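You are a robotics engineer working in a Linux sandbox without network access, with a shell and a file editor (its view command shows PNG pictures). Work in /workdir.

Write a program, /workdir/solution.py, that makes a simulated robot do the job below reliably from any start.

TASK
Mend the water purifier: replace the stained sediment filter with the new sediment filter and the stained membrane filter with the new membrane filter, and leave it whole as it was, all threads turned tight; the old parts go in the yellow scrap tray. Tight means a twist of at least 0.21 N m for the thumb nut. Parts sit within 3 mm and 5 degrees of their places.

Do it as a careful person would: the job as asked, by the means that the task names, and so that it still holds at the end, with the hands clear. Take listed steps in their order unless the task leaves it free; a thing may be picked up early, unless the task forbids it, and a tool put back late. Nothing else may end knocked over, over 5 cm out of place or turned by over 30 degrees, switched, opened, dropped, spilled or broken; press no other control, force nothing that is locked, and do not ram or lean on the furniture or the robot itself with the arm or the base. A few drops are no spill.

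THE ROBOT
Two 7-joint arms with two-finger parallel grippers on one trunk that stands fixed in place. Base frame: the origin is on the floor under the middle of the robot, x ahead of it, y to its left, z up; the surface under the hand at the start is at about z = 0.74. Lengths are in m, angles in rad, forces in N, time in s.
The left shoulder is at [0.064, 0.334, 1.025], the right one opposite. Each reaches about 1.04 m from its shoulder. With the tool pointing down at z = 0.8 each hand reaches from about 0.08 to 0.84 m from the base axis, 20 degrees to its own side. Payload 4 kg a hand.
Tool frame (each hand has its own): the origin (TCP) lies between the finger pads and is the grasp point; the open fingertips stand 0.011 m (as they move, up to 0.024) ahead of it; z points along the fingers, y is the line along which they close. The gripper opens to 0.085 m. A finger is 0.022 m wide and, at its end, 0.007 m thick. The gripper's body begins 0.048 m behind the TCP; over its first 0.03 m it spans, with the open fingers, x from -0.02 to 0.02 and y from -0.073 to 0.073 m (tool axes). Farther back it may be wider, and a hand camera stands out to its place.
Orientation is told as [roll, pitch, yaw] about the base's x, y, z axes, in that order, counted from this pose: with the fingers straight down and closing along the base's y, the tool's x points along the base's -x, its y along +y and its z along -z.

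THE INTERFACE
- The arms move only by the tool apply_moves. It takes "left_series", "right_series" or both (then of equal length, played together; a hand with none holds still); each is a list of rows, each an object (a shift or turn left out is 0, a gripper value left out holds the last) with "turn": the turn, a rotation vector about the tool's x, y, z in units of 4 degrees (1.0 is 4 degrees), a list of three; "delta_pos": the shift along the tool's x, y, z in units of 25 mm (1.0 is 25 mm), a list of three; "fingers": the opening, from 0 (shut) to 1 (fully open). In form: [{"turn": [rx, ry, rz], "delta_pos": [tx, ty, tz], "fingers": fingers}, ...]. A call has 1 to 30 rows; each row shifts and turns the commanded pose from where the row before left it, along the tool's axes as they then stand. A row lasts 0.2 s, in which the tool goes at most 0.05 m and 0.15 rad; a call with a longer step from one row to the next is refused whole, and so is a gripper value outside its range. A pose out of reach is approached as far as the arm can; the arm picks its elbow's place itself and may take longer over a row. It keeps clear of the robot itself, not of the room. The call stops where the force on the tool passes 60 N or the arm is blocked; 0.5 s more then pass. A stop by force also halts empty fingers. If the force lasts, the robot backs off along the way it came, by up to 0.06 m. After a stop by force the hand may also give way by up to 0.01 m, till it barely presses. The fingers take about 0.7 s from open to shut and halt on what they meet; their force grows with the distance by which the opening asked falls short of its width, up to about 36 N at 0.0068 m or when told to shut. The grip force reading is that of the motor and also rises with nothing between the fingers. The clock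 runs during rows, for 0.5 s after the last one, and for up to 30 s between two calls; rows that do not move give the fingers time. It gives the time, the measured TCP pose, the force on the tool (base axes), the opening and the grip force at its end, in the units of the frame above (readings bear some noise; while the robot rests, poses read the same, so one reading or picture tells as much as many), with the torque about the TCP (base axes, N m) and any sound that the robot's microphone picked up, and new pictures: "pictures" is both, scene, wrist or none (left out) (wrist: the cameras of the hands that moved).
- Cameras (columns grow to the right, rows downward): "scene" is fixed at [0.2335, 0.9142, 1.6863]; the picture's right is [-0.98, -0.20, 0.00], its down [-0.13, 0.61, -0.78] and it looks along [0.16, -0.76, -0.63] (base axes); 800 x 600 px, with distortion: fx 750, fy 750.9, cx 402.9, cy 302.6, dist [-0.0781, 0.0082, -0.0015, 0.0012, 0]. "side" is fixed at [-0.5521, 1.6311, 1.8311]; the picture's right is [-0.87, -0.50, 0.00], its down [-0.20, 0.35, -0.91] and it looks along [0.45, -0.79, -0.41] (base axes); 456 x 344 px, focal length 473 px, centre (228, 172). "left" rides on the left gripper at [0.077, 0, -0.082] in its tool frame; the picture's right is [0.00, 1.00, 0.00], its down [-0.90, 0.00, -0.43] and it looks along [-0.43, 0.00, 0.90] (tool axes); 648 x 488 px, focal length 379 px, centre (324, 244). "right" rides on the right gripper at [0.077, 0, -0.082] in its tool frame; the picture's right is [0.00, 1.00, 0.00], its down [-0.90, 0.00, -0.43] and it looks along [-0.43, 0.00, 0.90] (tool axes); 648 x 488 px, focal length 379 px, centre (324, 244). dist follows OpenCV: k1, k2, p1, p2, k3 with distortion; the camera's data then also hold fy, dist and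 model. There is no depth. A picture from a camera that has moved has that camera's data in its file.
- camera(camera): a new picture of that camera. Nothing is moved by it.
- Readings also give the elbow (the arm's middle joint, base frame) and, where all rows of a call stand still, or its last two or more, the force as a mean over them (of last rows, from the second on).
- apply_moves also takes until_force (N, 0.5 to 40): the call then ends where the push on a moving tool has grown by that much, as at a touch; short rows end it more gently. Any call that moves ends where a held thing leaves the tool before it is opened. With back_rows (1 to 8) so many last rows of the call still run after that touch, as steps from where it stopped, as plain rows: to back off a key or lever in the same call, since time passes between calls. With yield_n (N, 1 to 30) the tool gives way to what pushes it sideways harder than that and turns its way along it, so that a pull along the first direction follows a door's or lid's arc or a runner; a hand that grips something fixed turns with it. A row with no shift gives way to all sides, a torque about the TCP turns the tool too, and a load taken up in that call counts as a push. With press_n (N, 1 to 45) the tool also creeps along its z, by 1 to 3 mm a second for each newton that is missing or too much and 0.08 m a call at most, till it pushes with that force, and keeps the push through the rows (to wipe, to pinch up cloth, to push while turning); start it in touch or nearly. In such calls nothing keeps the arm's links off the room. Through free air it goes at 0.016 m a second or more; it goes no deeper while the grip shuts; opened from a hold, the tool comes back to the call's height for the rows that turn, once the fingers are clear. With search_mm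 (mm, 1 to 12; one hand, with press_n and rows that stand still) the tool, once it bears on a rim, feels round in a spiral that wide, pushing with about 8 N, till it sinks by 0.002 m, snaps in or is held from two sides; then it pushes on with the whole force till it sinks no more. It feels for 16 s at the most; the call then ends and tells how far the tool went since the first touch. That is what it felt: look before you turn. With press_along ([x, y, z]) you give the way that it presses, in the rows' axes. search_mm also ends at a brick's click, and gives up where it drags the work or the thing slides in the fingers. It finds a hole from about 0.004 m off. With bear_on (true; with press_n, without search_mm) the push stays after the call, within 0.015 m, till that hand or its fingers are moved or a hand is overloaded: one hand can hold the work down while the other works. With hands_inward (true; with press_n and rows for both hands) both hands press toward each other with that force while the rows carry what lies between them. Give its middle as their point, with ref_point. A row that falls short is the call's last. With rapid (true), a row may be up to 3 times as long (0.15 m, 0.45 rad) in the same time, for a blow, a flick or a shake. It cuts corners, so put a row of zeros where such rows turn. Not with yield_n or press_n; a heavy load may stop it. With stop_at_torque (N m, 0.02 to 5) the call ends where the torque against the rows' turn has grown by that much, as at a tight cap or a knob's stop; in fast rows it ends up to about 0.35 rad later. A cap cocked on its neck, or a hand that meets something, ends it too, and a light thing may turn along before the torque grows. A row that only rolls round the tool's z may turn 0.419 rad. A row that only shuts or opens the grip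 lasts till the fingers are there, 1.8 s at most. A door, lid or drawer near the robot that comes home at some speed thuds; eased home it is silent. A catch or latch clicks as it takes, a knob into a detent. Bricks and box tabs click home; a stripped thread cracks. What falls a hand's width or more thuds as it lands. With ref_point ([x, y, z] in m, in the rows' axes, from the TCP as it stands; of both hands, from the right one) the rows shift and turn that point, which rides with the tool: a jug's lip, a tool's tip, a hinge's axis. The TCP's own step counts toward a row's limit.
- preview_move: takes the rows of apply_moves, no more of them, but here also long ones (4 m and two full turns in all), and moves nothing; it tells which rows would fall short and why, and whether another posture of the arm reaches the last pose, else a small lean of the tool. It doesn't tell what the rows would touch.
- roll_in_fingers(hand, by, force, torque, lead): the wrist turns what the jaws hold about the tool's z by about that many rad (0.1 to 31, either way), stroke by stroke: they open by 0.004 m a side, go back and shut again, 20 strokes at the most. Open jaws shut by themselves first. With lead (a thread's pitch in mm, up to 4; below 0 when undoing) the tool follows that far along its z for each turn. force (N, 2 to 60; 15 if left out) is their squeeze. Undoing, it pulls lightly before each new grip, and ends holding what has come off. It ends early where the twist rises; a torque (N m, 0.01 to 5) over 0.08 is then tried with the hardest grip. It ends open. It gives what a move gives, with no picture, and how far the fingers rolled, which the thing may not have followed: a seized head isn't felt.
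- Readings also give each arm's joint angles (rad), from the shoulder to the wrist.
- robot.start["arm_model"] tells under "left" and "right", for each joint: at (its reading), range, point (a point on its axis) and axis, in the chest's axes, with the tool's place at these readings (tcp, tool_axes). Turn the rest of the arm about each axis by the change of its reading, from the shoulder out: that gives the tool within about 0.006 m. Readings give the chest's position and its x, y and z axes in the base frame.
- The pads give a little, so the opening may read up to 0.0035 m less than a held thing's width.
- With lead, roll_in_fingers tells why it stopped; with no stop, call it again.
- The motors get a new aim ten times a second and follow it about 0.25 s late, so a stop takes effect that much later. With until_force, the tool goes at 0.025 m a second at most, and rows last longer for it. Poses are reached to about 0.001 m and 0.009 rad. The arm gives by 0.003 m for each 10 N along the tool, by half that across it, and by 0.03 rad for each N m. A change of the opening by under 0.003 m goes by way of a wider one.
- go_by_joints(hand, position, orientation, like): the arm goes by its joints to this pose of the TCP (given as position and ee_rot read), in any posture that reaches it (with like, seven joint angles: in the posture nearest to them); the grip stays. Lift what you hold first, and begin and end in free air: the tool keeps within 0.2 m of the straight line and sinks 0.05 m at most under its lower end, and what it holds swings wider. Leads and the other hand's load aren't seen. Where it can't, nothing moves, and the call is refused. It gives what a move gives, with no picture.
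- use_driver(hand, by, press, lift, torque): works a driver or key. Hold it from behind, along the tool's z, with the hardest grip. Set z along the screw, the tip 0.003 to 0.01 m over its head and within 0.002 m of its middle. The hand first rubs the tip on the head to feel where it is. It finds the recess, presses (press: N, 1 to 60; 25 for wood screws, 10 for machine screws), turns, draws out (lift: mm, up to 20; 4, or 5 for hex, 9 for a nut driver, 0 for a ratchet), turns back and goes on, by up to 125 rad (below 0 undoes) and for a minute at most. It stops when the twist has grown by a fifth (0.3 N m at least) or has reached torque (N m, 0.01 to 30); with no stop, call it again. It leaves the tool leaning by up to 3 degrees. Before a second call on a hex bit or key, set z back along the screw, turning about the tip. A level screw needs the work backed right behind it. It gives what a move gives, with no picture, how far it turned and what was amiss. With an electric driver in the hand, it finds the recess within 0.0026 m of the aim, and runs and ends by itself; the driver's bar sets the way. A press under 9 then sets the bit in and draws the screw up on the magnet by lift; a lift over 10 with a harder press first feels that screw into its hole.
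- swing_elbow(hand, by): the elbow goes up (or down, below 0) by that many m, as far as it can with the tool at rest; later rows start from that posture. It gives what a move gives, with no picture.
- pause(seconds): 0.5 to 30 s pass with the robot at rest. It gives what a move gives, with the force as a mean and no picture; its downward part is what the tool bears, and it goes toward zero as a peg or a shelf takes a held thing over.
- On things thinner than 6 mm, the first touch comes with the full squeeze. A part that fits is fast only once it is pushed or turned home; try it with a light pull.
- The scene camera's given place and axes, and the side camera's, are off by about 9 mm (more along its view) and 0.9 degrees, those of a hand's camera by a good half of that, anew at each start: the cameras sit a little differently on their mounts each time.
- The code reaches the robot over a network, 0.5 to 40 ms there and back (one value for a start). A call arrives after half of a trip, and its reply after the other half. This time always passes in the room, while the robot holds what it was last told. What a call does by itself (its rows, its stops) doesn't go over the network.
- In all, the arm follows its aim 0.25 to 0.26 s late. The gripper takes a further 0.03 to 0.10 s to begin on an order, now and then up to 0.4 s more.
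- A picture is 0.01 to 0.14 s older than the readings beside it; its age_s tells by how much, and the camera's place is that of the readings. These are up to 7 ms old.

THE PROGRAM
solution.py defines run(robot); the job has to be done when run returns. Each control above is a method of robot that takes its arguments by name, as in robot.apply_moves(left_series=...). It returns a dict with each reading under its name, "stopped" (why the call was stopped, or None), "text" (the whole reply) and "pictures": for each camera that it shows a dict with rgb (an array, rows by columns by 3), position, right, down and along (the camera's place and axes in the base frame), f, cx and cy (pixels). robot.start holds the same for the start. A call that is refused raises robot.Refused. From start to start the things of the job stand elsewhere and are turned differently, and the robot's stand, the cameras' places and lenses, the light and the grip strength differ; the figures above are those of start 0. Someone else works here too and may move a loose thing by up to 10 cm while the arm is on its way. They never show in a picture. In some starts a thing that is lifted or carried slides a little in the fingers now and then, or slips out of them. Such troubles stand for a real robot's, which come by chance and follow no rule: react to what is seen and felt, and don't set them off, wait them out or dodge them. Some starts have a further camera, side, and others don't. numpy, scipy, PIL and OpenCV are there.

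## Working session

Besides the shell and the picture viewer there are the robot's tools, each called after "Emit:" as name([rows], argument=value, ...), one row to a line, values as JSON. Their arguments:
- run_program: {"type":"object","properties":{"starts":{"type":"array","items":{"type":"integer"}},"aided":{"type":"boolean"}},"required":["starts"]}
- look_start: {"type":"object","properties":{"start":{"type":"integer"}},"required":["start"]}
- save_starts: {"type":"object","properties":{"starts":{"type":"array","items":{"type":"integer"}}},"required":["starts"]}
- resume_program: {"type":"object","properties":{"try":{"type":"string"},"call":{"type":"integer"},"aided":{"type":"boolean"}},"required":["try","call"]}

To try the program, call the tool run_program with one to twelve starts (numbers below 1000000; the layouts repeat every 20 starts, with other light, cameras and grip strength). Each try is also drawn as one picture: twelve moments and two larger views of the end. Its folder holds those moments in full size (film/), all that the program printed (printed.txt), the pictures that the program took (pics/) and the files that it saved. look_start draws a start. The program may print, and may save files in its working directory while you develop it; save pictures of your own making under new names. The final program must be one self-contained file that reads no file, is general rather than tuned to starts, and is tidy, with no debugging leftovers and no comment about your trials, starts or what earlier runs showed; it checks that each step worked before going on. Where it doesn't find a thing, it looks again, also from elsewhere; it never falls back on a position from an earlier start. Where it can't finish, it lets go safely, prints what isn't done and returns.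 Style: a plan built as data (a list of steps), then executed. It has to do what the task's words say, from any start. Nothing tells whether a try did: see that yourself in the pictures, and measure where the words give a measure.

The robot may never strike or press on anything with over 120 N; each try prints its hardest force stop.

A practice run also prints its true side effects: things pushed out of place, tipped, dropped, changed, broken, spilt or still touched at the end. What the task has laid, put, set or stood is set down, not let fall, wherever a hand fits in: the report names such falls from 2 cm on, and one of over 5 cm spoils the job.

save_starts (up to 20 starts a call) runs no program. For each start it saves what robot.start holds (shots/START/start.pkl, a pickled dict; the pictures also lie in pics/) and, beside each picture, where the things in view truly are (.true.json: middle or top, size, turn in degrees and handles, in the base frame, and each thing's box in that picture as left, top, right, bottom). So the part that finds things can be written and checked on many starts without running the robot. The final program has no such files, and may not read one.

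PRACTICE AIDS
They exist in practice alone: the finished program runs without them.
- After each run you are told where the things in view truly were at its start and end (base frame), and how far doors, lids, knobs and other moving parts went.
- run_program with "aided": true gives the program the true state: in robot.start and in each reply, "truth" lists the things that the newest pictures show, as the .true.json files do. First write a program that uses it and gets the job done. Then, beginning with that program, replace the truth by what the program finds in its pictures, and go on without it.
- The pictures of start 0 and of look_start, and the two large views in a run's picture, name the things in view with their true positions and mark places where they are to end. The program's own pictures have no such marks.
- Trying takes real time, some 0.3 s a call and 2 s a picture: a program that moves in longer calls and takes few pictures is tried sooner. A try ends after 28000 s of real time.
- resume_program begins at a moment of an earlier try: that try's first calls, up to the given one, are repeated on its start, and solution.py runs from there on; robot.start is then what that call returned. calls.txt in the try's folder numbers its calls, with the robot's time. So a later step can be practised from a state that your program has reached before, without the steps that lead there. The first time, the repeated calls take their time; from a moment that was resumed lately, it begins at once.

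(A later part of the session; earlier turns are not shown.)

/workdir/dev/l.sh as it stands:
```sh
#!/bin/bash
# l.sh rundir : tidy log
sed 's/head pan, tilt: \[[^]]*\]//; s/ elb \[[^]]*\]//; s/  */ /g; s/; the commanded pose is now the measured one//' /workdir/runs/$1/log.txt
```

```bash
cd /workdir; cat src/f_bench.py
```

```text
# ---------------------------------------------------------------- the bench

SURE = 0.35                     # the share of its edges that must show for a thing to count as found
LEDGES = (0.035, 0.165)         # heights over the table at which a fallen thing may come to rest on others


def hand_points(opening):
    """Points that cover the hand and the wrist, in the tool frame."""
    pad = opening / 2
    tiers = [(FINGERTIP, lattice((-0.011, 0, 0.011), (-pad - 0.012, -pad, pad, pad + 0.012))),
             (-0.015, lattice((-0.02, 0.02), np.linspace(-0.073, 0.073, 9))),
             (-0.048, np.r_[ring(0.06, 12), lattice((0.08, 0.11), (-0.03, 0, 0.03))])]
    tiers += [(z, ring(0.05)) for z in np.arange(-0.08, -0.33, -0.03)]
    return np.array([(*xy, z) for z, points in tiers for xy in points])


def footprint(kind):
    """Points that cover a thing from above."""
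    low, high = kind.corners().min(0), kind.corners().max(0)
    return lattice(np.linspace(low[0], high[0], int((high - low)[0] / 0.016) + 2), np.linspace(low[1], high[1], 3))


def nearest_yaw(kind, pose, yaw):
    """The yaw, nearest to this one, at which a thing of this kind looks as it does at this pose."""
    return yaw + wrap(heading(pose) - yaw, kind.period) if kind.period else yaw


class Bench:
    """The things of the job: where they are, and where there is room."""

    def __init__(self):
        self.base = Thing('purifier', [BASE])
        self.tray = Thing('scrap tray', [TRAY])
        self.table = None
        parts = [('stained sediment filter', filter_kinds('orange', 'brown'), SLOTS['orange'], 0.03),
                 ('carbon filter', filter_kinds('green', 'white'), SLOTS['green'], 0.03),
                 ('stained membrane filter', filter_kinds('blue', 'brown'), SLOTS['blue'], 0.03),
                 ('polishing filter', filter_kinds('purple', 'white'), SLOTS['purple'], 0.03),
                 ('clamp plate', [PLATE, PLATE_TIPPED], 0, 0.155),
                 ('first nut', NUTS, -STUD, 0.165), ('second nut', NUTS, STUD, 0.165),
                 ('first pipe', PIPES, -0.076, 0.168), ('second pipe', PIPES, 0.076, 0.168)]
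        self.seats = {name: level(x, 0, z) for name, _, x, z in parts}
        things = [self.base, self.tray] + [Thing(name, kinds, self.base, self.seats[name]) for name, kinds, *_ in parts]
        for use, colour in (('sediment', 'orange'), ('membrane', 'blue')):
            things.append(Thing(f'new {use} filter', filter_kinds(colour, 'white')))
            self.seats[f'new {use} filter'] = self.seats[f'stained {use} filter']
        self.things = {thing.name: thing for thing in things}

    @property
    def scene(self):
        """The things whose place is known, but for those in a hand."""
        return [thing for thing in self.things.values()
                if not (thing.lost or isinstance(thing.holder, Arm) or thing.holder and thing.holder.lost)]

    def besides(self, thing):
        return [other for other in self.scene if thing not in (other, other.holder)]

    def seat(self, thing):
        return self.base.pose @ self.seats[thing.name]

    def gap(self, thing):
        """How far above its seat a part is."""
        return (thing.pose - self.seat(thing))[2, 3]

    def over_seat(self, thing):
        """Whether a part stands upright in its seat, or on top of it."""
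        seat = self.seat(thing)
        askew = nearest_yaw(thing.kind, thing.pose, heading(seat)) - heading(seat)
        return thing.kind is thing.kinds[0] and apart(thing.pose, seat) < 0.008 and abs(askew) < 0.15

    def in_tray(self, thing):
        corners = transform(np.linalg.inv(self.tray.pose) @ thing.pose, thing.kind.corners())
        return (np.abs(corners[:, :2]) < (0.08, 0.105)).all() and corners[:, 2].min() < 0.012

    # ---- finding

    def guesses(self, thing, views, within, fallen):
        """Where a thing may be: its kind and pose, the play to fit it with, and how much the guess is favoured."""
        kinds, last, near = thing.kinds if fallen else [thing.kind], thing.local, around(thing.local, within)
        parts = [other for other in self.things.values() if other.holder is thing]
        near &= self.table.top if self.table else True
        floors = [(TABLE, near, ON_TABLE, 0.0)]
        if fallen:
            heights = height_map(self.besides(thing))
            floors.append((TABLE + 0.008, near, PROPPED, -0.15))
            for z in LEDGES:
                ledge = ndimage.binary_dilation((heights > 0) & (np.abs(heights - z) < 0.02), disc(0.02))
                floors.append((TABLE + z, near & ledge, PROPPED, -0.15))
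            yield kinds[0], self.seat(thing), PROPPED, -0.1
        else:
            yield kinds[0], last, ON_TABLE, 0.15
        for kind in kinds:
            for floor, allowed, play, favour in floors:
                for pose in candidates(kind, parts, views, self.besides(thing), floor, allowed) if allowed.any() else ():
                    yield kind, level(*pose[:3, 3], nearest_yaw(kind, pose, heading(last))), play, favour

    def stands_out(self, thing, views):
        """Whether a thing is clear of the others, and shows enough edges that they do not account for."""
        others, corners = self.besides(thing), thing.kind.solids[0].corners()
        core = transform(thing.body, (corners + corners.mean(0)) / 2)
        if any(solid.contains(transform(np.linalg.inv(other.body), core)).any()
               for other in others for solid in other.kind.solids):
            return False
        own = []
        for view in views:
            points, normals, steps = view.expected_edges([thing], self.scene)
            if len(points):
                clear = view.found_edges(points, normals, steps, 2, thing.kind.faint)[1]
                own += list((clear > 0.5) & ~view.steps(view.project(points), 3 * normals, others)[1])
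        return sum(own) > 0.4 * len(own) + 5

    def locate(self, thing, views, within=np.inf, least=SURE, fallen=False):
        """Find a loose thing within some distance of where it was. Gives whether it was found."""
        best, outcome = 0.0, (thing.kind, thing.local, thing.lost)
        thing.lost = False
        for thing.kind, thing.local, play, favour in self.guesses(thing, views, within, fallen):
            support = fit(thing, views, self.scene, play)
            if support > max(least, best - favour) and (favour > 0 or self.stands_out(thing, views)):
                best, outcome = support + favour, (thing.kind, thing.local, False)
                if favour > 0 and support > 0.55:
                    break
        thing.kind, thing.local, thing.lost = outcome
        if best and fallen and self.over_seat(thing):
            thing.put(shifted(self.seat(thing), (0, 0, max(self.gap(thing), 0))), self.base)
        return best > 0

    def review(self, view, target=None):
        """Compare a view with what is known, and fix the target's place by it. Gives the things that have moved."""
        moved = []
        for thing in self.scene:
            before, large = thing.local, thing.kind not in NUTS + PIPES
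            if thing is target:
                thing.lost = not self.locate(thing, [view], 0.13)
            elif large and thing.holder is None and view.shows(thing, self.scene):
                if fit(thing, [view], self.scene) < SURE:
                    thing.local = before
                    thing.lost = self.locate(thing, [view], 0.13, least=0.5) and apart(thing.local, before) > 0.015
            if thing.lost or apart(thing.local, before) > 0.015:
                moved.append(thing)
            elif thing is not target:
                thing.local = before
        return moved

    # ---- room

    def ease(self, arm, hold, heights, floor, places, yaws):
        """How freely the hand can have a hold on a thing on some floor: a score for each of its yaws and places."""
        tool_yaws = yaws + heading(hold.tool)
        score = -0.002 * np.array([arm.strain(places, tool_yaw) + arm.lean_strain(places, turned(hold.tool[:2, 2], yaw))
                                   for yaw, tool_yaw in zip(yaws, tool_yaws)])
        for snag in arm.snags:
            alike = np.cos(tool_yaws - heading(snag))
            score -= np.outer(0.05 + 0.02 * alike ** 2 + 0.01 * alike, np.hypot(*(places - snag[:2, 3]).T) < 0.05)
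        hand = transform(hold.tool, hand_points(hold.opening))
        tier_of = (hand[:, 2] - hand[:, 2].min()) // 0.02

        def gaps(standing):
            least = np.full(score.shape, 0.02)
            for tier in (hand[tier_of == index] for index in set(tier_of)):
                in_way = standing > max(floor + tier[:, 2].min() - TABLE - 0.004, 0.005)
                if in_way.any():
                    room = distance_to(in_way)
                    least = np.minimum(least, [lookup(room, places, turned(tier[:, :2], yaw)) for yaw in yaws])
            return least

        known = gaps(heights)
        return score + known + 2 * (known - 0.004).clip(max=0) + 0.3 * gaps(self.table.clutter)

    def free_spot(self, thing, arms, taken=()):
        """Where on the table the first arm best sets a thing down, within reach of all the arms."""
        heights = height_map(self.besides(thing) + list(taken))
        heights[height_map([self.tray]) > 0] = 0.16
        floor = np.minimum(distance_to(~self.table.bare) + 0.01, distance_to(heights > 0))
        places = lattice(XS[XS < 0.8][::3], YS[::3])
        places = places[lookup(floor, places, np.zeros((1, 2))) > 0.01]
        for arm in arms:
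            places = places[(arm.headroom(thing, places) > 0.01) & (arm.leeway(places) > 0.03)]
        if not len(places):
            raise Trouble(f'there is no room to put the {thing.name} down')
        holds = {hold: hold for hold in [thing.kind.slant or thing.kind.hold]}
        if thing.holder in arms:
            holds[thing.holder.hold] = replace(thing.holder.hold, tool=np.linalg.inv(thing.local))
        room = np.array([lookup(floor, places, turned(footprint(thing.kind), yaw)) for yaw in YAWS])
        score = (2 * room.clip(max=0.02) + 0.5 * room.clip(max=0.04) - (room < 0.004)
                 + np.min([self.ease(arms[0], hold, heights, TABLE, places, YAWS) for hold in holds.values()], axis=0)
                 + 0.25 * arms[-1].leeway(places).clip(max=0.1)
                 - 0.02 * np.linalg.norm(places - self.seat(thing)[:2, 3], axis=1))
        yaw, place = np.unravel_index(score.argmax(), score.shape)
        if room[yaw, place] < 0.004:
            raise Trouble(f'there is no room to put the {thing.name} down')
        return level(*places[place], TABLE, YAWS[yaw])

    def scrap_spot(self, thing, arm):
        """Where an arm best stands a filter in the tray: in the middle of either half, if that is free."""
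        heights = height_map([other for other in self.scene if other is not self.tray])
        inside = lattice(np.linspace(-0.04, 0.04, 5), np.linspace(-0.064, 0.064, 9))
        places, floor = self.tray.pose[:2, 3] + turned(inside, heading(self.tray.pose)), TABLE + 0.004
        score = (self.ease(arm, thing.kind.hold, heights, floor, places, YAWS)
                 + 2 * lookup(distance_to(heights > 0), places, ring(0.026)).clip(max=0.03)
                 - (arm.headroom(thing, places) < 0)
                 - 0.2 * np.hypot(inside[:, 0], np.abs(inside[:, 1]) - 0.048))
        yaw, place = np.unravel_index(score.argmax(), score.shape)
        return level(*places[place], floor, YAWS[yaw])
```

```bash
cd /workdir; cat src/g_job.py
```

```text
# ---------------------------------------------------------------- the job

SURVEY = [(0.34, -0.26, 1.22, -0.6), (0.58, -0.28, 1.12, -0.6), (0.56, -0.05, 1.12, 0.0),
          (0.32, -0.03, 1.22, 0.0), (0.32, 0.12, 1.15, 0.0)]
SEARCH = SURVEY + [(0.48, 0.1, 1.1, -0.8), (0.48, 0.1, 1.1, -2.8), (0.45, -0.25, 1.15, -2.0), (0.45, -0.25, 1.15, -3.8)]
PITCH = 0.00125 / (2 * np.pi)   # a nut's rise for each radian
THREAD = 0.0078                 # a loose nut rests this far above its seat
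SLACK = 0.009                   # a part may have slid this far in the fingers
WIGGLES = (0.0008, 0.0016, 0.0024, 0.0032, 0.0016, 0.004, 0.0016)


class Job:
    """The steps of the job. Each checks its own result, and can be begun again after a Trouble."""

    def __init__(self, robot):
        self.arms = [Arm(robot, 'right'), Arm(robot, 'left')]
        self.bench = Bench()

    # ---- looking

    def use(self, arm):
        """Get the other arm out of the way, and this one's camera calibrated."""
        for other in self.arms:
            if other is not arm:
                other.travel(other.rest)
        if not arm.calibrated and not self.bench.base.lost:
            self.calibrate(arm, [], FIXED)

    def views_around(self, arm, place, z, back=0.0):
        """Views of a place from three sides, with the tool so far back from it."""
        views, table = [], self.bench.table
        for turn in (0.9, 2.5, 4.1):
            yaw = arm.easy_yaw(place, turn)
            x, y = place - turned(np.array([back, 0]), yaw)
            y = max(y, table.wall + 0.16) if table else y
            arm.travel(arm.drawn_in(tool_down(x, y, max(z, arm.carrying_height()), yaw)))
            views.append(arm.look())
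        return views

    def calibrate(self, arm, views, play):
        """Fit the camera's place on the hand to views of the purifier from all around."""
        base = self.bench.base
        views += self.views_around(arm, transform(base.pose, np.array([-0.1 * (arm.name == 'left'), 0, 0]))[:2], 1.07)
        if fit(base, views, self.bench.scene, play, calibrate=True, reaches=(20, 12, 6, 3, 2)) < SURE:
            arm.mount = frame()
            base.lose()
            raise Trouble('the purifier does not look as it should')
        arm.calibrated = True

    def survey(self):
        """Find the things, and where the table is free."""
        arm, bench = self.arms[0], self.bench
        self.use(arm)
        views = []
        for viewpoint in SURVEY:
            arm.travel(tool_down(*viewpoint))
            views.append(arm.look())
        parts = [thing for thing in bench.things.values() if thing.holder is bench.base]
        bench.base.put(candidates(BASE, parts, views, [], TABLE, around(frame(), np.inf))[0])
        bench.base.lost = False
        self.calibrate(arm, views, ON_TABLE)
        for thing in bench.things.values():
            if thing.lost:
                bench.locate(thing, views)
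        bench.table = Table(views, bench.scene)

    def find(self, thing):
        """Find a lost thing, however it lies: around where it was, or else where a look from afar suggests."""
        arm, seen_before = self.arms[0], thing.pose[2, 3] > 0
        if seen_before and self.look_around(thing):
            return
        for viewpoint in SEARCH:
            self.use(arm)
            arm.travel(tool_down(*viewpoint))
            if self.bench.locate(thing, [arm.look()], fallen=thing.kind.hold) and self.look_around(thing):
                return
        raise Trouble(f'the {thing.name} is nowhere to be seen')

    def look_around(self, thing):
        """Look from three sides at where a thing may be; again if it is off their middle. Gives whether it is there."""
        for _ in range(2):
            thing.lose()
            last = thing.pose
            arm = max(self.arms, key=lambda arm: min(arm.ceiling(last[:2, 3]), 1.0))
            self.use(arm)
            views = self.views_around(arm, last[:2, 3], 1.04, back=0.07)
            if not self.bench.locate(thing, views, 0.2, fallen=thing.kind.hold) or apart(thing.pose, last) < 0.07:
                break
        return not thing.lost

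    def sight(self, arm, thing=None, earlier=None):
        """Look whether all is where it was, and fix a thing's place, also by an earlier view. Gives the view."""
        view, target = arm.look(), thing and (thing.holder or thing)
        for moved in self.bench.review(view, target):
            raise Trouble(f'the {moved.name} is not where it was')
        if earlier:
            latest = target.local
            fit(target, [earlier, view], self.bench.scene, reaches=(7, 3, 2))
            if apart(target.local, latest) > 0.004:
                target.local = latest
        return view

    # ---- handling

    def arm_for(self, thing, *poses, headroom=0.0):
        """The arm that can lift a thing at all of these poses; the right one where both can with ease."""
        def margin(arm):
            return min(0.03, *(arm.headroom(thing, pose[:2, 3]) for pose in poses))
        arm = max(self.arms, key=margin)
        return arm if margin(arm) >= headroom else None

    def arm_at(self, thing, pose, loose=False):
        """The arm for a thing at a pose. A loose one need not go straight up all the way: it can be drawn in."""
        arm = self.arm_for(thing, pose, headroom=-0.12 * loose)
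        if arm is None:
            raise Trouble(f'no arm can lift the {thing.name} at {pose[:2, 3].round(2)}')
        return arm

    def lower(self, arm, goal):
        """Go down to a pose, feeling for anything in the way."""
        if arm.move(goal, step=0.005, until_force=5):
            raise arm.snag(f'the {arm.name} hand met something on its way down')

    def grasp(self, arm, thing, hold, goal=None):
        """Shut the fingers on a thing, after a look from high up and another from close by."""
        bench, fitted = self.bench, thing.holder is self.bench.base
        turns = np.array((0, np.pi) if fitted and thing.kind is not NUT else hold.turns)
        heights = height_map([] if fitted else bench.besides(thing))
        score = bench.ease(arm, hold, heights, thing.pose[2, 3], thing.pose[None, :2, 3], heading(thing.pose) + turns)
        if thing.kind is thing.kinds[0] and thing.kind.period and goal is not None:
            score[:, 0] -= 0.002 * arm.strain(goal[:2, 3], heading(goal) + turns)

        def tool(rise=0.0):
            pose = thing.pose @ level(0, 0, 0, turns[score.argmax()]) @ hold.tool
            return arm.under_ceiling(pose, pose[2, 3] + rise)

        self.use(arm)
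        arm.come_over(tool(), CLEAR + thing.hang)
        arm.hold = hold
        arm.grip(hold.opening)
        view = self.sight(arm, thing)
        self.lower(arm, plumb(tool(0.045 if thing.kind is thing.kinds[0] else 0.1)))
        self.sight(arm, thing, view)
        self.lower(arm, tool(0.045))
        self.lower(arm, tool())
        self.shut(arm, thing)

    def shut(self, arm, thing):
        arm.grip(0)
        if abs(arm.opening - arm.hold.width) > 0.004:
            arm.grip(arm.hold.opening)
            thing.lose()
            raise arm.snag(f'the fingers did not get hold of the {thing.name}')

    def lift(self, arm, thing):
        """Take up the thing that is between the shut fingers."""
        seen, before = np.linalg.inv(arm.pose) @ thing.pose, (thing.holder, thing.local)
        flipped = thing.kind.period > 0 and (seen @ arm.hold.tool)[1, 1] < 0
        thing.holder, thing.local = arm, np.linalg.inv(level(0, 0, 0, np.pi * flipped) @ arm.hold.tool)
        thing.local[[0, 2], 3] = seen[[0, 2], 3]
        arm.held = thing
        if arm.feel(min(0.03, arm.ceiling(arm.aim[:2, 3]) - arm.aim[2, 3]), force=12, step=0.005):
            arm.held, (thing.holder, thing.local) = None, before
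            arm.grip(arm.hold.opening)
            raise Trouble(f'the {thing.name} is stuck')
        arm.rise(arm.carrying_height())

    def pick_up(self, arm, thing, hold, goal=None):
        self.grasp(arm, thing, hold, goal)
        self.lift(arm, thing)
        if hold.topple is not None:
            thing.turn_up(hold.topple)

    def fetch(self, thing, goal=None):
        """Get a thing, upright, into a hand that can bring it to the goal; if need be by way of the table."""
        for _ in range(12):
            arm = thing.holder
            if arm not in self.arms:
                arm = goal is not None and self.arm_for(thing, thing.pose, goal)
                self.pick_up(arm or self.arm_at(thing, thing.pose, thing.holder is None), thing, thing.kind.hold, goal)
            elif arm.hold is not thing.kinds[0].hold:
                self.set_down(thing, self.bench.free_spot(thing, [arm]))
                if arm.hold.topple is None:
                    self.pick_up(arm, thing, thing.kind.slant)
                else:
                    self.find(thing)
            elif goal is not None and arm.headroom(thing, goal[:2, 3]) < 0:
                self.set_down(thing, self.bench.free_spot(thing, [arm, self.arm_at(thing, goal)]))
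            else:
                return arm
        raise Trouble(f'the {thing.name} does not stand up')

    def let_go(self, arm, thing):
        """Open the fingers and leave. A slanted hand backs out; a thing that topples sinks along its lower finger."""
        arm.held, hold = None, arm.hold
        arm.grip(hold.width + 0.005 if hold.topple else hold.opening)
        if hold.topple is not None:
            arm.move(arm.aim @ frame((0, 0, -0.04)), step=0.002)
        arm.rise(CLEAR + thing.hang)

    def set_down(self, thing, spot, holder=None):
        """Set the held thing down at a spot on the table or in the tray, and see that it rests there."""
        arm, bench = thing.holder, self.bench
        tool = spot @ np.linalg.inv(thing.local)
        arm.come_over(tool, arm.carrying_height())
        self.sight(arm, holder)
        arm.move(at_height(tool, arm.aim[2, 3]))
        self.lower(arm, shifted(tool, (0, 0, 0.04)))
        if not arm.feel(-0.09, force=3, step=0.003):
            raise Trouble(f'the {thing.name} found nothing to stand on')
        early = (thing.pose - spot)[2, 3]
        thing.put(level(*thing.pose[:2, 3], spot[2, 3], heading(thing.pose)), arm)
        if early > 0.016:
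            raise arm.snag(f'the {thing.name} met something on its way down')
        thing.put(thing.pose, holder)
        self.let_go(arm, thing)
        if fit(thing, [arm.look()], bench.scene) < SURE:
            thing.lose()
            raise Trouble(f'the {thing.name} is not where it was set down')

    def start_over(self, thing, why):
        """Set the held thing down, to be looked at and gripped anew."""
        self.set_down(thing, self.bench.free_spot(thing, [thing.holder]))
        thing.lose()
        raise Trouble(f'the {thing.name} {why}')

    def insert(self, thing, rest=0.0):
        """Bring a thing to its seat and lower it till it bears, so far above that; nudge it off any rim."""
        bench = self.bench
        arm = self.fetch(thing, bench.seat(thing))
        place, yaw, turn = bench.seat(thing)[:2, 3], heading(bench.base.pose), 0.0
        if thing.kind is NUT:
            turn = arm.easy_yaw(place) - yaw
        elif not thing.kind.period:
            turn = min((0, np.pi), key=lambda flip: arm.strain(place, yaw + flip))

        def goal(rise):
            return bench.seat(thing) @ level(0, 0, rest + rise, turn) @ np.linalg.inv(thing.local)

        aside = goal(0)[:3, 1] * np.sign(goal(0)[:2, 1] @ (arm.chain.shoulder[:2] - place))
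        arm.come_over(shifted(goal(0), 0.06 * aside), arm.carrying_height())
        view = self.sight(arm, bench.base)
        arm.come_over(goal(0), arm.carrying_height())
        if thing.kind is not PLATE:
            self.lower(arm, arm.under_ceiling(goal(0), goal(0.04)[2, 3]))
            self.sight(arm, bench.base, view)
        arm.move(arm.under_ceiling(goal(0), goal(0.018 if thing.kind is NUT else 0.038)[2, 3]))
        nearly_in = 0
        for radius in WIGGLES:
            if not arm.feel(goal(-0.008)[2, 3] - arm.aim[2, 3], force=2, step=0.0012):
                break
            short = (arm.pose - goal(0))[2, 3]
            nearly_in += short < SLACK and thing.kind is not NUT
            if short < 0.0025 or nearly_in > 2 or thing.kind is NUT and self.on_stud(arm):
                return arm
            arm.wiggle(0.0008 * nearly_in or radius)
        self.start_over(thing, 'does not go into its place')

    def check_seated(self, arm, thing):
        """Touch the top of a part with the shut fingers, to tell that it sits in its place."""
        touch = tool_down(*thing.pose[:2, 3], thing.pose[2, 3] + thing.kind.top + FINGERTIP, heading(arm.aim))
        arm.grip(0)
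        for z in (arm.aim[2, 3], touch[2, 3] + 0.02):
            arm.move(arm.under_ceiling(touch, z))
        touched = arm.feel(touch[2, 3] - 0.004 - arm.aim[2, 3], force=3, step=0.0015)
        proud = (arm.pose - touch)[2, 3]
        arm.rise(CLEAR + thing.hang)
        if not touched:
            thing.lose()
        elif proud > 0.002:
            thing.local = shifted(thing.local, (0, 0, proud))
        else:
            return
        raise Trouble(f'the {thing.name} does not sit in its place')

    # ---- turning nuts

    def hold_nut(self, nut):
        arm = self.arm_at(nut, nut.pose)
        self.grasp(arm, nut, NUT.hold)
        return arm

    def regrip(self, arm, nut, way, least=0.8):
        """Take a new hold on a nut if little room is left for a stroke one way. Gives how long that can be."""
        wall = self.bench.table.wall
        if arm.spin_room(way, wall) < least:
            arm.grip(NUT.hold.opening)
            arm.spin(-way * arm.spin_room(-way, wall), (nut.pose @ NUT.hold.tool - arm.aim)[2, 3])
            if arm.spin_room(way, wall) < least:
                self.grasp(arm, nut, NUT.hold)      # comes anew, with the elbow away from the wall
            else:
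                self.shut(arm, nut)
        return arm.spin_room(way, wall)

    def stroke(self, arm, nut, angle, **options):
        """Turn a nut along its thread. Gives whether the guard on the torque ended that."""
        yaw = heading(arm.aim) + angle / 2
        stopped = arm.spin(angle, PITCH * angle, **options)
        nut.local = shifted(nut.local, (0, 0, PITCH * (angle / 2 + wrap(heading(arm.aim) - yaw))))
        return stopped

    def run_down(self, arm, nut, gap):
        """Turn a nut down till it is so far above its seat. Gives whether it got stiff before that."""
        while (angle := (self.bench.gap(nut) - gap) / PITCH) > 0.3:
            if self.stroke(arm, nut, -min(self.regrip(arm, nut, -1), angle),
                           step=0.4 if self.bench.gap(nut) > 0.0015 else 0.2, stop_at_torque=0.12):
                return True
        return False

    def wrench(self, arm, nut, torque):
        """Turn a nut in small steps. Gives whether the twist reached the torque, or all that the fingers can give."""
        twists, least = [0.0] * 3, 1.0
        for _ in range(int(self.regrip(arm, nut, -1, least=1.6) / 0.08)):
            self.stroke(arm, nut, -0.08, step=0.05)
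            twists.append(arm.moment[2])
            means, least = np.convolve(twists, np.ones(3) / 3, 'valid'), min(least, arm.opening)
            slipping = means.max() > 0.7 * torque and twists[-1] < means.max() / 2 and arm.opening > least + 0.001
            if means[-1] >= torque or slipping:
                return True
        return False

    def on_stud(self, arm):
        """Whether the held nut is hemmed in from both sides."""
        start, blocked = arm.aim, []
        for side in (1, -1):
            blocked.append(arm.move(start @ frame((0, 0.003 * side, 0)), step=0.001, until_force=4))
            arm.move(start)
        return all(blocked)

    def on_thread(self, arm, nut):
        """Whether a light pull shows the held nut to be on its thread. If not, it stays lifted."""
        start = arm.aim
        held = arm.feel(0.005, force=3.5, step=0.001)
        if held:
            arm.move(start)
        else:
            nut.local = shifted(nut.local, (0, 0, 0.005))
        return held

    # ---- the steps

    def unscrew(self, nut):
        if nut.holder is not self.bench.base:
            return
        arm, limit = self.hold_nut(nut), self.bench.gap(nut) + 1.5 * THREAD
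        while self.bench.gap(nut) < limit:
            self.stroke(arm, nut, self.regrip(arm, nut, 1))
            if self.bench.gap(nut) > 0.7 * THREAD and not self.on_thread(arm, nut):
                return self.lift(arm, nut)
        raise Trouble(f'the {nut.name} does not come off')

    def lay_aside(self, thing):
        if thing.holder is None and thing.kind is thing.kinds[0] and thing.pose[2, 3] < TABLE + 0.002:
            return
        arm, plate = self.fetch(thing), self.bench.things['clamp plate']
        taken = []
        if plate.holder is self.bench.base:
            taken = [Thing('room for the plate', [PLATE], None, self.bench.free_spot(plate, self.arms[:1]))]
        self.set_down(thing, self.bench.free_spot(thing, [arm], taken))

    def scrap(self, thing):
        tray = self.bench.tray
        if not self.bench.in_tray(thing) or thing.holder in self.arms:
            arm = self.fetch(thing, tray.pose)
            self.set_down(thing, self.bench.scrap_spot(thing, arm), tray)

    def put_in(self, thing):
        bench = self.bench
        if thing.holder is bench.base:
            self.lay_aside(thing)
        arm = self.insert(thing)
        arm.feel(-0.012, force=8, step=0.0015)
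        thing.put(bench.seat(thing), bench.base)
        self.let_go(arm, thing)
        self.check_seated(arm, thing)

    def screw_on(self, nut):
        """Start a nut on its stud, and run it down till it is nearly home."""
        bench = self.bench
        if nut.holder is bench.base:
            arm = self.hold_nut(nut)
        else:
            arm = self.insert(nut, THREAD)
            arm.feel(-0.006, force=2, step=0.001)
            arm.held = None
            nut.put(shifted(bench.seat(nut), (0, 0, THREAD)), bench.base)
        for gap in (THREAD - 0.003, 0.001):
            self.run_down(arm, nut, gap)
            if not self.on_thread(arm, nut):
                self.lift(arm, nut)
                self.start_over(nut, 'did not take the thread')
        self.let_go(arm, nut)

    def tighten(self, nut, torque=None):
        """Turn a nut down till it bears on the plate, and then on to a torque."""
        arm, tight = self.hold_nut(nut), False
        while not tight and self.run_down(arm, nut, -0.004):
            tight = torque is None or self.wrench(arm, nut, torque)
        nut.local = self.bench.seats[nut.name]
        self.let_go(arm, nut)
        if not tight:
            raise Trouble(f'the {nut.name} does not get tight')

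    def withdraw(self):
        """Set down whatever is held, and get the hands clear."""
        for arm in self.arms:
            if arm.held:
                self.set_down(arm.held, self.bench.free_spot(arm.held, [arm]))
            arm.travel(arm.rest)

    # ---- running them

    def back_off(self):
        """Bring both hands up into free air."""
        for arm in self.arms:
            if not arm.held and arm.hold and arm.opening < arm.hold.opening - 0.004:
                arm.grip(arm.hold.opening)
            arm.rise(arm.carrying_height())

    def attempt(self, step, arguments):
        """Do a step, starting it again after a Trouble. Gives whether it got done."""
        arguments = [self.bench.things.get(argument, argument) for argument in arguments]
        for _ in range(10):
            try:
                self.back_off()
                for thing in self.bench.things.values():
                    if thing.lost and step not in (Job.survey, Job.withdraw):
                        self.find(thing)
                step(self, *arguments)
                return True
            except Trouble as trouble:
                print(f'{step.__name__}: {trouble}')
        return False


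PLAN = [
    (Job.survey,),
    (Job.lay_aside, 'first pipe'),
    (Job.lay_aside, 'second pipe'),
    (Job.unscrew, 'first nut'),
    (Job.lay_aside, 'first nut'),
    (Job.unscrew, 'second nut'),
    (Job.lay_aside, 'second nut'),
    (Job.lay_aside, 'clamp plate'),
    (Job.scrap, 'stained sediment filter'),
    (Job.put_in, 'new sediment filter'),
    (Job.scrap, 'stained membrane filter'),
    (Job.put_in, 'new membrane filter'),
    (Job.put_in, 'clamp plate'),
    (Job.screw_on, 'second nut'),
    (Job.screw_on, 'first nut'),
    (Job.tighten, 'first nut'),
    (Job.tighten, 'second nut', 0.45),
    (Job.tighten, 'first nut', 0.45),
    (Job.put_in, 'second pipe'),
    (Job.put_in, 'first pipe'),
    (Job.withdraw,),
]


def run(robot):
    job = Job(robot)
    for index, (step, *arguments) in enumerate(PLAN):
        if not job.attempt(step, arguments):
            job.attempt(Job.withdraw, [])
            print('Not done:', '; '.join(' '.join(map(str, [step.__name__, *rest])) for step, *rest in PLAN[index:]))
            return
    print('The purifier is mended.')
```

```bash
cd /workdir; cat dev/wrap.py; cat dev/x9.py; cat dev/vr.py; cat dev/ed.py
```

```text
# ================= practice wrapper (not part of the final program)
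import builtins as _b, pickle as _pk, os as _os, time as _time, traceback as _tb
np.set_printoptions(suppress=True, linewidth=250, precision=1)
_S = dict(t=0.0, n=0, truth=None, cpu=0.0)
def log(*a):
    with open('log.txt', 'a') as f: _b.print('%4d %6.1f' % (_S['n'], _S['t']), *a, file=f)
def print(*a):
    log('PRINT', *a); _b.print('%.0f' % _S['t'], *a)
    if 'nowhere' in a[0] and QUIT: raise _Quit()
class _Quit(Exception): pass
QUIT = True; MAXN = 1400
class _Robot:
    def __init__(s, robot): s._r = robot; s.start = robot.start; s.Refused = robot.Refused
    def __getattr__(s, name):
        if name.startswith('_'): raise AttributeError(name)
        def f(**k):
            _S['n'] += 1
            if _S['n'] > MAXN: raise _Quit()
            try: r = getattr(s._r, name)(**k)
            except s.Refused as e:
                log('REFUSED', name, k, e); raise
            _S['t'] = r.get('t', _S['t'])
            if name == 'camera': _S['truth'] = r.get('truth'); return r
            if name == 'pause': return r
            a = k.get('hand') or ('left' if 'left_series' in k else 'right')
            rows = k.get(a + '_series', [])
            what = 'joints' if not rows else 'grip' if 'fingers' in rows[0] else 'rows%d' % len(rows)
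            ex = [l[:110] for l in r['text'].split('\n') if not l.startswith(('left_', 'right_', 'chest', 't:', 'hardest', 'stops so far', 'truth')) and 'joints allow' not in l]
            ex = ['FORCE' if 'changed by as much' in l else 'TORQUE' if 'torque grew' in l else l for l in ex]
            log('  ', a[0], what, *[f'{x}={k[x]}' for x in k if x in ('until_force', 'stop_at_torque', 'press_n')], np.array(r[a + '_position']) * 1000, 'rot', r[a + '_ee_rot'], 'F', r[a + '_wrist_force'], 'M', r[a + '_moment'], 'w', r[a + '_gripper_width'], 'elb', np.round(np.array(r[a + '_elbow']) * 100).astype(int), *ex)
            return r
        return f
def _true(thing):
    if not _S['truth']: return ''
    name = {'purifier': 'purifier base', 'scrap tray': 'scrap'}.get(thing.name, thing.name.replace('new ', ''))
    name = 'thumb nut' if 'nut' in name else 'link pipe' if 'pipe' in name else name
    c = thing.middle
    xs = [x for x in _S['truth'] if x['name'] == name]
    if not xs: return 'true -'
    x = min(xs, key=lambda x: np.linalg.norm(np.array(x.get('centre', x.get('top'))) - c))
    dy = np.degrees(wrap(heading(thing.pose) - np.radians(x['yaw']), np.pi)) if thing.kind.period else 0
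    return f"err {(c - x.get('centre', x.get('top'))) * 1000} {dy:.1f} tilt {x.get('tilt')}"
_fit = fit
def fit(thing, views, scene, *a, **k):
    p = thing.pose; s = _fit(thing, views, scene, *a, **k)
    log('  fit', thing.name + "'" * thing.kinds.index(thing.kind), 'sup %.2f' % s, 'moved', (thing.pose - p)[:3, 3] * 1000, 'at', thing.pose[:3, 3] * 1000, '%.1f' % np.degrees(heading(thing.pose)), _true(thing))
    return s
_look = Arm.look
def _dump(job):
    return {t.name: (t.holder.name if t.holder else None, t.local, t.lost, t.kinds.index(t.kind)) for t in job.bench.things.values()}
def _lookw(self):
    v = _look(self); job = _S['job']
    with open('views.pkl', 'ab') as f:
        _pk.dump(dict(n=_S['n'], arm=self.name, tool=self.pose, opening=self.opening, mount=self.mount, things=_dump(job), truth=_S['truth']), f)
    log('LOOK', self.name, ('held %s %s' % (self.held.name, _true(self.held))) if self.held else '')
    return v
Arm.look = _lookw
_attempt = Job.attempt
def _attemptw(self, step, arguments):
    _S['index'] += 1
    with open('state%02d.pkl' % _S['index'], 'wb') as f:
        _pk.dump(dict(index=_S['index'], n=_S['n'], t=_S['t'], start={k: _S['start'][k] for k in ('arm_model', 'chest position')}, things=_dump(self), table=self.bench.table and {k: v for k, v in vars(self.bench.table).items()},
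                      arms=[dict(mount=a.mount, calibrated=a.calibrated, aim=a.aim, held=a.held and a.held.name) for a in self.arms]), f)
    log('STEP', _S['index'], step.__name__, *arguments, 'cpu %.0f' % _time.process_time())
    return _attempt(self, step, arguments)
Job.attempt = _attemptw
_init = Job.__init__
def _initw(self, robot):
    _init(self, robot); _S['job'] = self; st = _S.get('state')
    if st:
        holders = {**self.bench.things, **{a.name: a for a in self.arms}}
        for name, (h, local, lost, *k) in st['things'].items():
            t = self.bench.things[name]; t.holder, t.local, t.lost, t.kind = holders.get(h), local, lost, t.kinds[k[0] if k else 0]
        self.bench.table = Table.__new__(Table); vars(self.bench.table).update(st['table']); tb = self.bench.table
        if 'top' not in vars(tb): tb.top = (XS[:, None] > XS[np.flatnonzero(tb.bare.any(1))[0] - 3]) & (YS > tb.wall)
        for a, d in zip(self.arms, st['arms']):
            vars(a).update(d); a.held = self.bench.things.get(d['held']); a.hold = a.held and a.held.kind.hold
Job.__init__ = _initw
_run = run
def run(robot):
    global PLAN
    robot = _Robot(robot); _S['index'] = -1; plan = PLAN
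    if robot.start['t'] > 1:
        st = _S['state'] = _pk.load(open(RESUME, 'rb')); robot.start = {**robot.start, **st['start']}
        _S.update(index=st['index'] - 1, n=st['n'], t=st['t']); PLAN = PLAN[st['index']:]
    if STOP: PLAN = PLAN[:STOP - _S['index'] - 1]
    _S['start'] = robot.start
    try: _run(robot)
    except _Quit: pass
    except Exception:
        log(_tb.format_exc()); raise
    finally: PLAN = plan
    log('END cpu %.0f' % _time.process_time())
_done = set()
def tip(self, thing, key, axis, angle):
    if key in _done: return
    arm = thing.holder
    if arm not in self.arms:
        if thing.kind.hold.topple is not None: return
        arm = self.arm_at(thing, thing.pose); self.pick_up(arm, thing, thing.kind.hold)
    mid = frame((0, 0, 0.015)); inv = np.linalg.inv
    opts = [thing.local @ mid @ frame(turn=s * angle * np.eye(3)[axis]) @ inv(mid) for s in (1, -1)]
    thing.local = min(opts, key=lambda l: (inv(l) @ thing.local @ thing.kind.body)[2, 2])
    arm.hold = replace(arm.hold, topple=0.0, opening=arm.hold.width + 0.015)
    _done.add(key)
    try: self.set_down(thing, self.bench.free_spot(thing, [arm]))
    except Trouble as e: print('in tip:', e)
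    if arm.held: raise _Quit()
    thing.lose(); raise Trouble('tipped on purpose')
WHICH = {(0.518, -0.078): 'A', (0.52, -0.16): 'A', (0.479, -0.105): 'A', (0.444, -0.081): 'A', (0.42, -0.062): 'B', (0.413, -0.071): 'B', (0.506, -0.091): 'B', (0.513, -0.142): 'C', (0.463, -0.13): 'C', (0.57, -0.176): 'D', (0.528, -0.059): 'D'}
def shift(self, thing, dx, dy):
    if (thing.name, dx) in _done: return
    _done.add((thing.name, dx)); thing.local = shifted(thing.local, (dx, dy, 0)); print('on purpose: belief shifted', thing.name)
PLANS = dict(
    A=[(tip, 'first pipe', 1, 0, 0.9), (Job.lay_aside, 'first pipe'), (tip, 'second pipe', 2, 0, 0.9), (tip, 'second pipe', 3, 0, 1.05), (Job.lay_aside, 'second pipe')],
    B=[(Job.unscrew, 'second nut'), (tip, 'second nut', 4, 1, 1.05), (Job.lay_aside, 'second nut'), (tip, 'second nut', 5, 1, 1.05), (tip, 'second nut', 6, 1, 1.05), (Job.lay_aside, 'second nut')],
    C=PLAN[1:7] + [(tip, 'clamp plate', 7, 0, 1.1), (Job.lay_aside, 'clamp plate')],
    D=[(shift, 'purifier', 0.05, -0.07), (Job.lay_aside, 'first pipe'), (shift, 'purifier', -0.06, 0.05), (Job.put_in, 'first pipe'),
       (shift, 'scrap tray', 0.07, 0.05), (Job.scrap, 'new sediment filter'), (shift, 'new membrane filter', -0.05, 0.06), (Job.scrap, 'new membrane filter')])
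_runx = run
def run(robot):
    global PLAN
    c = [x for x in robot.start['truth'] if x['name'] == 'purifier base'][0]['centre'][:2]
    PLAN = [(Job.survey,)] + PLANS[WHICH[min(WHICH, key=lambda k: np.hypot(*np.subtract(k, c)))]] + [(Job.withdraw,)]
    _runx(robot)
MAXN = 520
_printx = print
def print(*a):
    log('PRINT', *a); _b.print('%.0f' % _S['t'], *a); _S['bad'] = _S.get('bad', 0) + ('purpose' not in a[0])
    if _S['bad'] > 5: raise _Quit()
# replay of logged views
import sys, pickle, json, glob
exec(''.join(open('/workdir/src/'+f).read() for f in sorted(__import__('os').listdir('/workdir/src'))))
exec('def draw' + open('/workdir/dev/vt.py').read().split('def draw')[1].split('def calibrated')[0])
np.set_printoptions(suppress=True, linewidth=200, precision=1)
class FA(Arm):
    def __init__(s): pass
def looks(run):
    L = {}
    with open(f'/workdir/runs/{run}/views.pkl', 'rb') as f:
        while True:
            try: d = pickle.load(f)
            except EOFError: break
            L[d['n']] = d
    for d, p in zip(L.values(), sorted([p for p in glob.glob(f'/workdir/runs/{run}/pics/*.png') if '/000_' not in p], key=lambda p: int(p.split('/')[-1].split('_')[0]))): d['file'] = p
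    return L
def replay(d, bench=None):
    bench = bench or Bench(); arm = FA(); arm.name = d['arm']; arm.pose = d['tool']; arm.opening = float(d['opening']); arm.mount = d['mount']; arm.held = None
    holders = {**bench.things, d['arm']: arm}
    for name, (h, local, lost, *k) in d['things'].items():
        t = bench.things[name]; t.holder, t.local, t.lost, t.kind = holders.get(h), np.eye(4) if local is None else local, lost, t.kinds[k[0] if k else 0]
        if h == d['arm']: arm.held = t
    j = json.load(open(d['file'][:-4] + '.json')); j['rgb'] = cv2.imread(d['file'])[..., ::-1]
    return bench, View(j, arm)
def err(d, thing):
    name = {'purifier': 'purifier base', 'scrap tray': 'scrap'}.get(thing.name, thing.name.replace('new ', ''))
    name = 'thumb nut' if 'nut' in name else 'link pipe' if 'pipe' in name else name
    c = thing.middle
    xs = [x for x in d['truth'] if x['name'] == name]
    if not xs: return np.full(3, np.nan)
    x = min(xs, key=lambda x: np.linalg.norm(np.array(x.get('centre', x.get('top'))) - c))
    return (c - x.get('centre', x.get('top'))) * 1000
def edit(p, *pairs):
    p='/workdir/'+p; s=open(p).read()
    for a,b in pairs:
        assert s.count(a)==1, (p,a,s.count(a))
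        s=s.replace(a,b)
    open(p,'w').write(s)
def between(p,a,b,new):
    p='/workdir/'+p; s=open(p).read(); i=s.index(a); j=s.index(b,i); open(p,'w').write(s[:i]+new+s[j:])
```

```bash
cd /workdir; dev/l.sh 031_start6 | grep -n "fit new\|LOOK\|PRINT" | tail -40 | cut -c1-170; ls runs | tr '\n' ' '
```

```text
186: 97 302.9 LOOK right 
188: 100 308.3 LOOK right 
240: 104 348.7 LOOK right 
248: 107 352.1 LOOK right 
259: 116 363.8 LOOK right held first pipe err [-0.2 0.4 -0.4] 0.1 tilt 0
265: 116 363.8 fit new sediment filter sup 0.65 moved [ 0. 0.1 -0. ] at [365.7 -27. 740. ] -0.0 err [ 0.7 0. -0. ] 0.0 tilt 0
266: 116 363.8 PRINT put_in: the purifier is not where it was
268: 119 371.1 LOOK right held first pipe err [ 0.2 0.3 -0.5] 0.1 tilt 0
272: 123 375.0 LOOK right held first pipe err [-0.8 0.2 -0.8] 0.1 tilt 0
290: 138 401.2 PRINT on purpose: belief shifted scrap tray
295: 143 407.3 LOOK right 
296: 143 407.3 fit new sediment filter sup 0.92 moved [-0.3 0.4 0. ] at [365.4 -26.7 740. ] -0.0 err [ 0.4 0.3 -0. ] 0.0 tilt 0
299: 147 416.8 LOOK right 
300: 147 416.8 fit new sediment filter sup 0.82 moved [0.1 0.1 0. ] at [365.5 -26.6 740. ] -0.0 err [0.5 0.4 0. ] 0.0 tilt 0
301: 147 416.8 fit new sediment filter sup 0.83 moved [-0. -0. 0.] at [365.5 -26.6 740. ] -0.0 err [0.5 0.4 0. ] 0.0 tilt 0
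309: 156 442.4 LOOK right held new sediment filter err [-0.9 -0.1 10.8] 0.0 tilt 1
315: 156 442.4 PRINT scrap: the scrap tray is not where it was
317: 159 463.0 LOOK right held new sediment filter err [ 0.4 0.8 10.6] 0.0 tilt 0
324: 166 478.9 LOOK right 
325: 166 478.9 fit new sediment filter sup 0.84 moved [ 1.1 -0.5 0. ] at [ 488.8 -453.6 744. ] -120.1 err [0.8 0.4 0. ] 0.0 tilt 0
327: 166 478.9 PRINT on purpose: belief shifted new membrane filter
334: 173 495.4 LOOK left 
336: 176 501.8 LOOK left 
338: 179 508.2 LOOK left 
343: 184 520.8 LOOK left 
344: 184 520.8 fit new membrane filter sup 0.02 moved [-1.8 -3.3 -0. ] at [547.5 112.3 740. ] -0.0 err [-51.5 56.3 -0. ] 0.0 tilt 0
345: 184 520.8 fit new membrane filter sup 0.70 moved [-3.7 -0.6 -0. ] at [600.3 55.4 740. ] -0.0 err [ 1.3 -0.6 -0. ] 0.0 tilt 0
346: 184 520.8 fit new membrane filter sup 0.07 moved [ 18.5 -16.2 -0. ] at [511.5 138.8 740. ] -0.0 err [-87.5 82.8 -0. ] 0.0 tilt 0
347: 184 520.8 fit new membrane filter sup 0.00 moved [ 4.3 -15.3 -0. ] at [521.3 -25.3 740. ] -0.0 err [-77.7 -81.3 -0. ] 0.0 tilt 0
348: 184 520.8 fit new membrane filter sup 0.02 moved [ 3.9 15.2 0. ] at [550.9 5.2 740. ] -0.0 err [-48.1 -50.8 0. ] 0.0 tilt 0
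349: 184 520.8 PRINT scrap: the new membrane filter is not where it was
352: 188 525.9 LOOK left 
353: 188 525.9 fit new membrane filter sup 0.56 moved [-0.6 0.1 -0. ] at [599.7 55.4 740. ] -0.0 err [ 0.7 -0.6 -0. ] 0.0 tilt 0
356: 192 535.3 LOOK left 
357: 192 535.3 fit new membrane filter sup 0.35 moved [ 0.9 -0.2 0. ] at [600.7 55.3 740. ] -0.0 err [ 1.7 -0.7 0. ] 0.0 tilt 0
358: 192 535.3 fit new membrane filter sup 0.07 moved [-3. 6.1 0. ] at [619. 35.1 740. ] -0.0 err [ 20. -20.9 0. ] 0.0 tilt 0
359: 192 535.3 fit new membrane filter sup 0.34 moved [-0.3 8.2 0. ] at [600.7 55.2 740. ] -0.0 err [ 1.7 -0.8 0. ] 0.0 tilt 0
360: 192 535.3 fit new membrane filter sup 0.12 moved [-3.8 6.9 0. ] at [567.2 92.9 740. ] 0.0 err [-31.8 36.9 0. ] 0.0 tilt 0
361: 192 535.3 fit new membrane filter sup 0.06 moved [ 1.9 14.1 -0. ] at [524.9 151.1 740. ] -0.0 err [-74.1 95.1 -0. ] 0.0 tilt 0
362: 192 535.3 PRINT scrap: the new membrane filter is not where it was
002_start0 003_start0 004_start0 005_start0 006_start0 007_start0 008_start0 009_start12 010_start0 011_start0 012_start0 012_start1 012_start2 012_start3 012_start4 012_start5 012_start6 012_start7 012_start8 012_start9 013_start10 013_start11 013_start12 013_start13 013_start14 013_start15 013_start16 013_start17 013_start18 013_start19 014_start0 014_start3 014_start6 015_start0 016_start0 017_start0 018_start20 019_start3 020_start3 021_start6 022_start21 022_start22 022_start24 022_start25 022_start27 022_start28 022_start29 022_start30 022_start31 022_start32 022_start33 022_start37 023_start25 023_start27 024_start22 024_start28 024_start33 025_start22 025_start28 025_start33 026_start1 026_start10 026_start14 026_start15 026_start16 026_start19 026_start4 026_start7 027_start43 027_start46 027_start54 027_start55 027_start56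 027_start58 027_start59 027_start60 028_start0 029_start0 030_start1 030_start14 030_start4 030_start7 031_start1 031_start10 031_start13 031_start14 031_start15 031_start2 031_start3 031_start4 031_start6 031_start7 031_start9 
```

```bash
cd /workdir; for r in runs/027_* runs/026_* ; do dev/l.sh $(basename $r) | awk '/LOOK/{n++} /fit new/{ if (!(n in s)) {s[n]=1; print $7}}' ; done | sort -n | uniq -c | head -50; cat dev/vt.py | head -60
```

```text
     92 sup
import sys, pickle, glob, time
exec(''.join(open('/workdir/src/'+f).read() for f in ('a_head.py','b_models.py','c_vision.py','d_find.py')))
np.set_printoptions(suppress=True, linewidth=200, precision=1)
class FakeArm:
    def __init__(s): s.mount=np.eye(4); s.held=None
def load(f, arm):
    d=pickle.load(open(f,'rb')); arm.pose=frame(d['p']); arm.pose[:3,:3]=d['R']; arm.opening=d['w']
    v=View(d['pic'],arm); v.truth=d['truth']; v.rgb=d['pic']['rgb']; return v
def rundir(s): return f'/workdir/runs/{12 if s<10 else 13:03d}_start{s}'
NOM={'purifier base':[0],'stained sediment filter':[-.114],'carbon filter':[-.038],'stained membrane filter':[.038],'polishing filter':[.114],'clamp plate':[0],'link pipe':[-.076,.076],'thumb nut':[-.16,.16]}
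def true_purifier(truth):
    b=[x for x in truth if x['name']=='purifier base'][0]; a=np.radians(b['yaw']); u=np.array([np.cos(a),np.sin(a)])
    X,P=[],[]
    for x in truth:
        if x['name'] in NOM:
            s=(np.array(x['centre'][:2])-b['centre'][:2])@u
            X.append(min(NOM[x['name']],key=lambda n:abs(n-s))); P.append(x['centre'][:2])
    k=np.polyfit(X,np.array(P),1)
    return level(*k[1],TABLE,np.arctan2(k[0][1],k[0][0]))
def purifier(pose):
    base=Thing('base',BASE,None,pose); out=[base]
    for c,x in SLOTS.items(): out.append(Thing(c,filter_kind(c,'brown' if c in('orange','blue') else 'white'),base,level(x,0,.03)))
    out.append(Thing('plate',PLATE,base,level(0,0,.155)))
    for s in (-1,1):
        out.append(Thing('nut',NUT,base,level(s*STUD,0,.165))); out.append(Thing('pipe',PIPE,base,level(s*.076,0,.168)))
    return out
def draw(v, group, scene, sc=2, reach=3):
    im=(255*(v.image/1.15).clip(0,1)**0.8).astype('uint8'); im=cv2.resize(im,None,fx=sc,fy=sc,interpolation=cv2.INTER_CUBIC)
    p,n,st=v.expected_edges(group,scene)
    if len(p):
        px=v.project(p); f,c=v.found_edges(p,n,st,reach,group[0].kind.faint)
        for a,b,cc in zip(px,f,c):
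            ok=cc>0.5 and np.linalg.norm(a-b)<1.5
            cv2.circle(im,tuple(np.round((a+.5)*sc-.5).astype(int)),1,(0,255,0) if ok else (255,0,0),-1)
    return im
def save(ims,cols,f='/workdir/pics/m1.png'):
    h=max(i.shape[0] for i in ims); w=max(i.shape[1] for i in ims)
    W=np.zeros((h*((len(ims)+cols-1)//cols),w*cols,3),'uint8')
    for k,i in enumerate(ims): W[k//cols*h:k//cols*h+i.shape[0],k%cols*w:k%cols*w+i.shape[1]]=i
    cv2.imwrite(f,W[...,::-1])
def calibrated(s):
    arm=FakeArm(); V=[load(f,arm) for f in sorted(glob.glob(rundir(s)+'/shot_C*.pkl'))]
    T=true_purifier(max((v.truth for v in V),key=len)); S=purifier(T@level(.003,-.003,0,.02))
    sup=fit(S[0],V,S,calibrate=True,reaches=(20,12,6,3,2))
    return arm,V,S,T,sup
def calibrated(s):
    arm=FakeArm(); V=[load(f,arm) for f in sorted(glob.glob(rundir(s)+'/shot_[RC]?.pkl'))]
    T=true_purifier(max((v.truth for v in V),key=len)); S=purifier(T@level(.003,-.003,0,.02))
    sup=fit(S[0],V,S,calibrate=True,reaches=(20,12,6,3,2))
    return arm,V,S,T,sup
def get_mount(s):
    import os
    f=f'/workdir/dev/mount{s}.pkl'
    if not os.path.exists(f):
        arm,V,S,T,sup=calibrated(s); pickle.dump((arm.mount,S[0].pose),open(f,'wb'))
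    m,p=pickle.load(open(f,'rb')); arm=FakeArm(); arm.mount=m; return arm,p
def crop(v,group,scene,c,half=70,sc=5):
    im=draw(v,group,scene,sc); u,w=v.project(np.array(c,float)).astype(int)
    u=np.clip(u,half,648-half); w=np.clip(w,half,488-half)
    return im[(w-half)*sc:(w+half)*sc,(u-half)*sc:(u+half)*sc]
```

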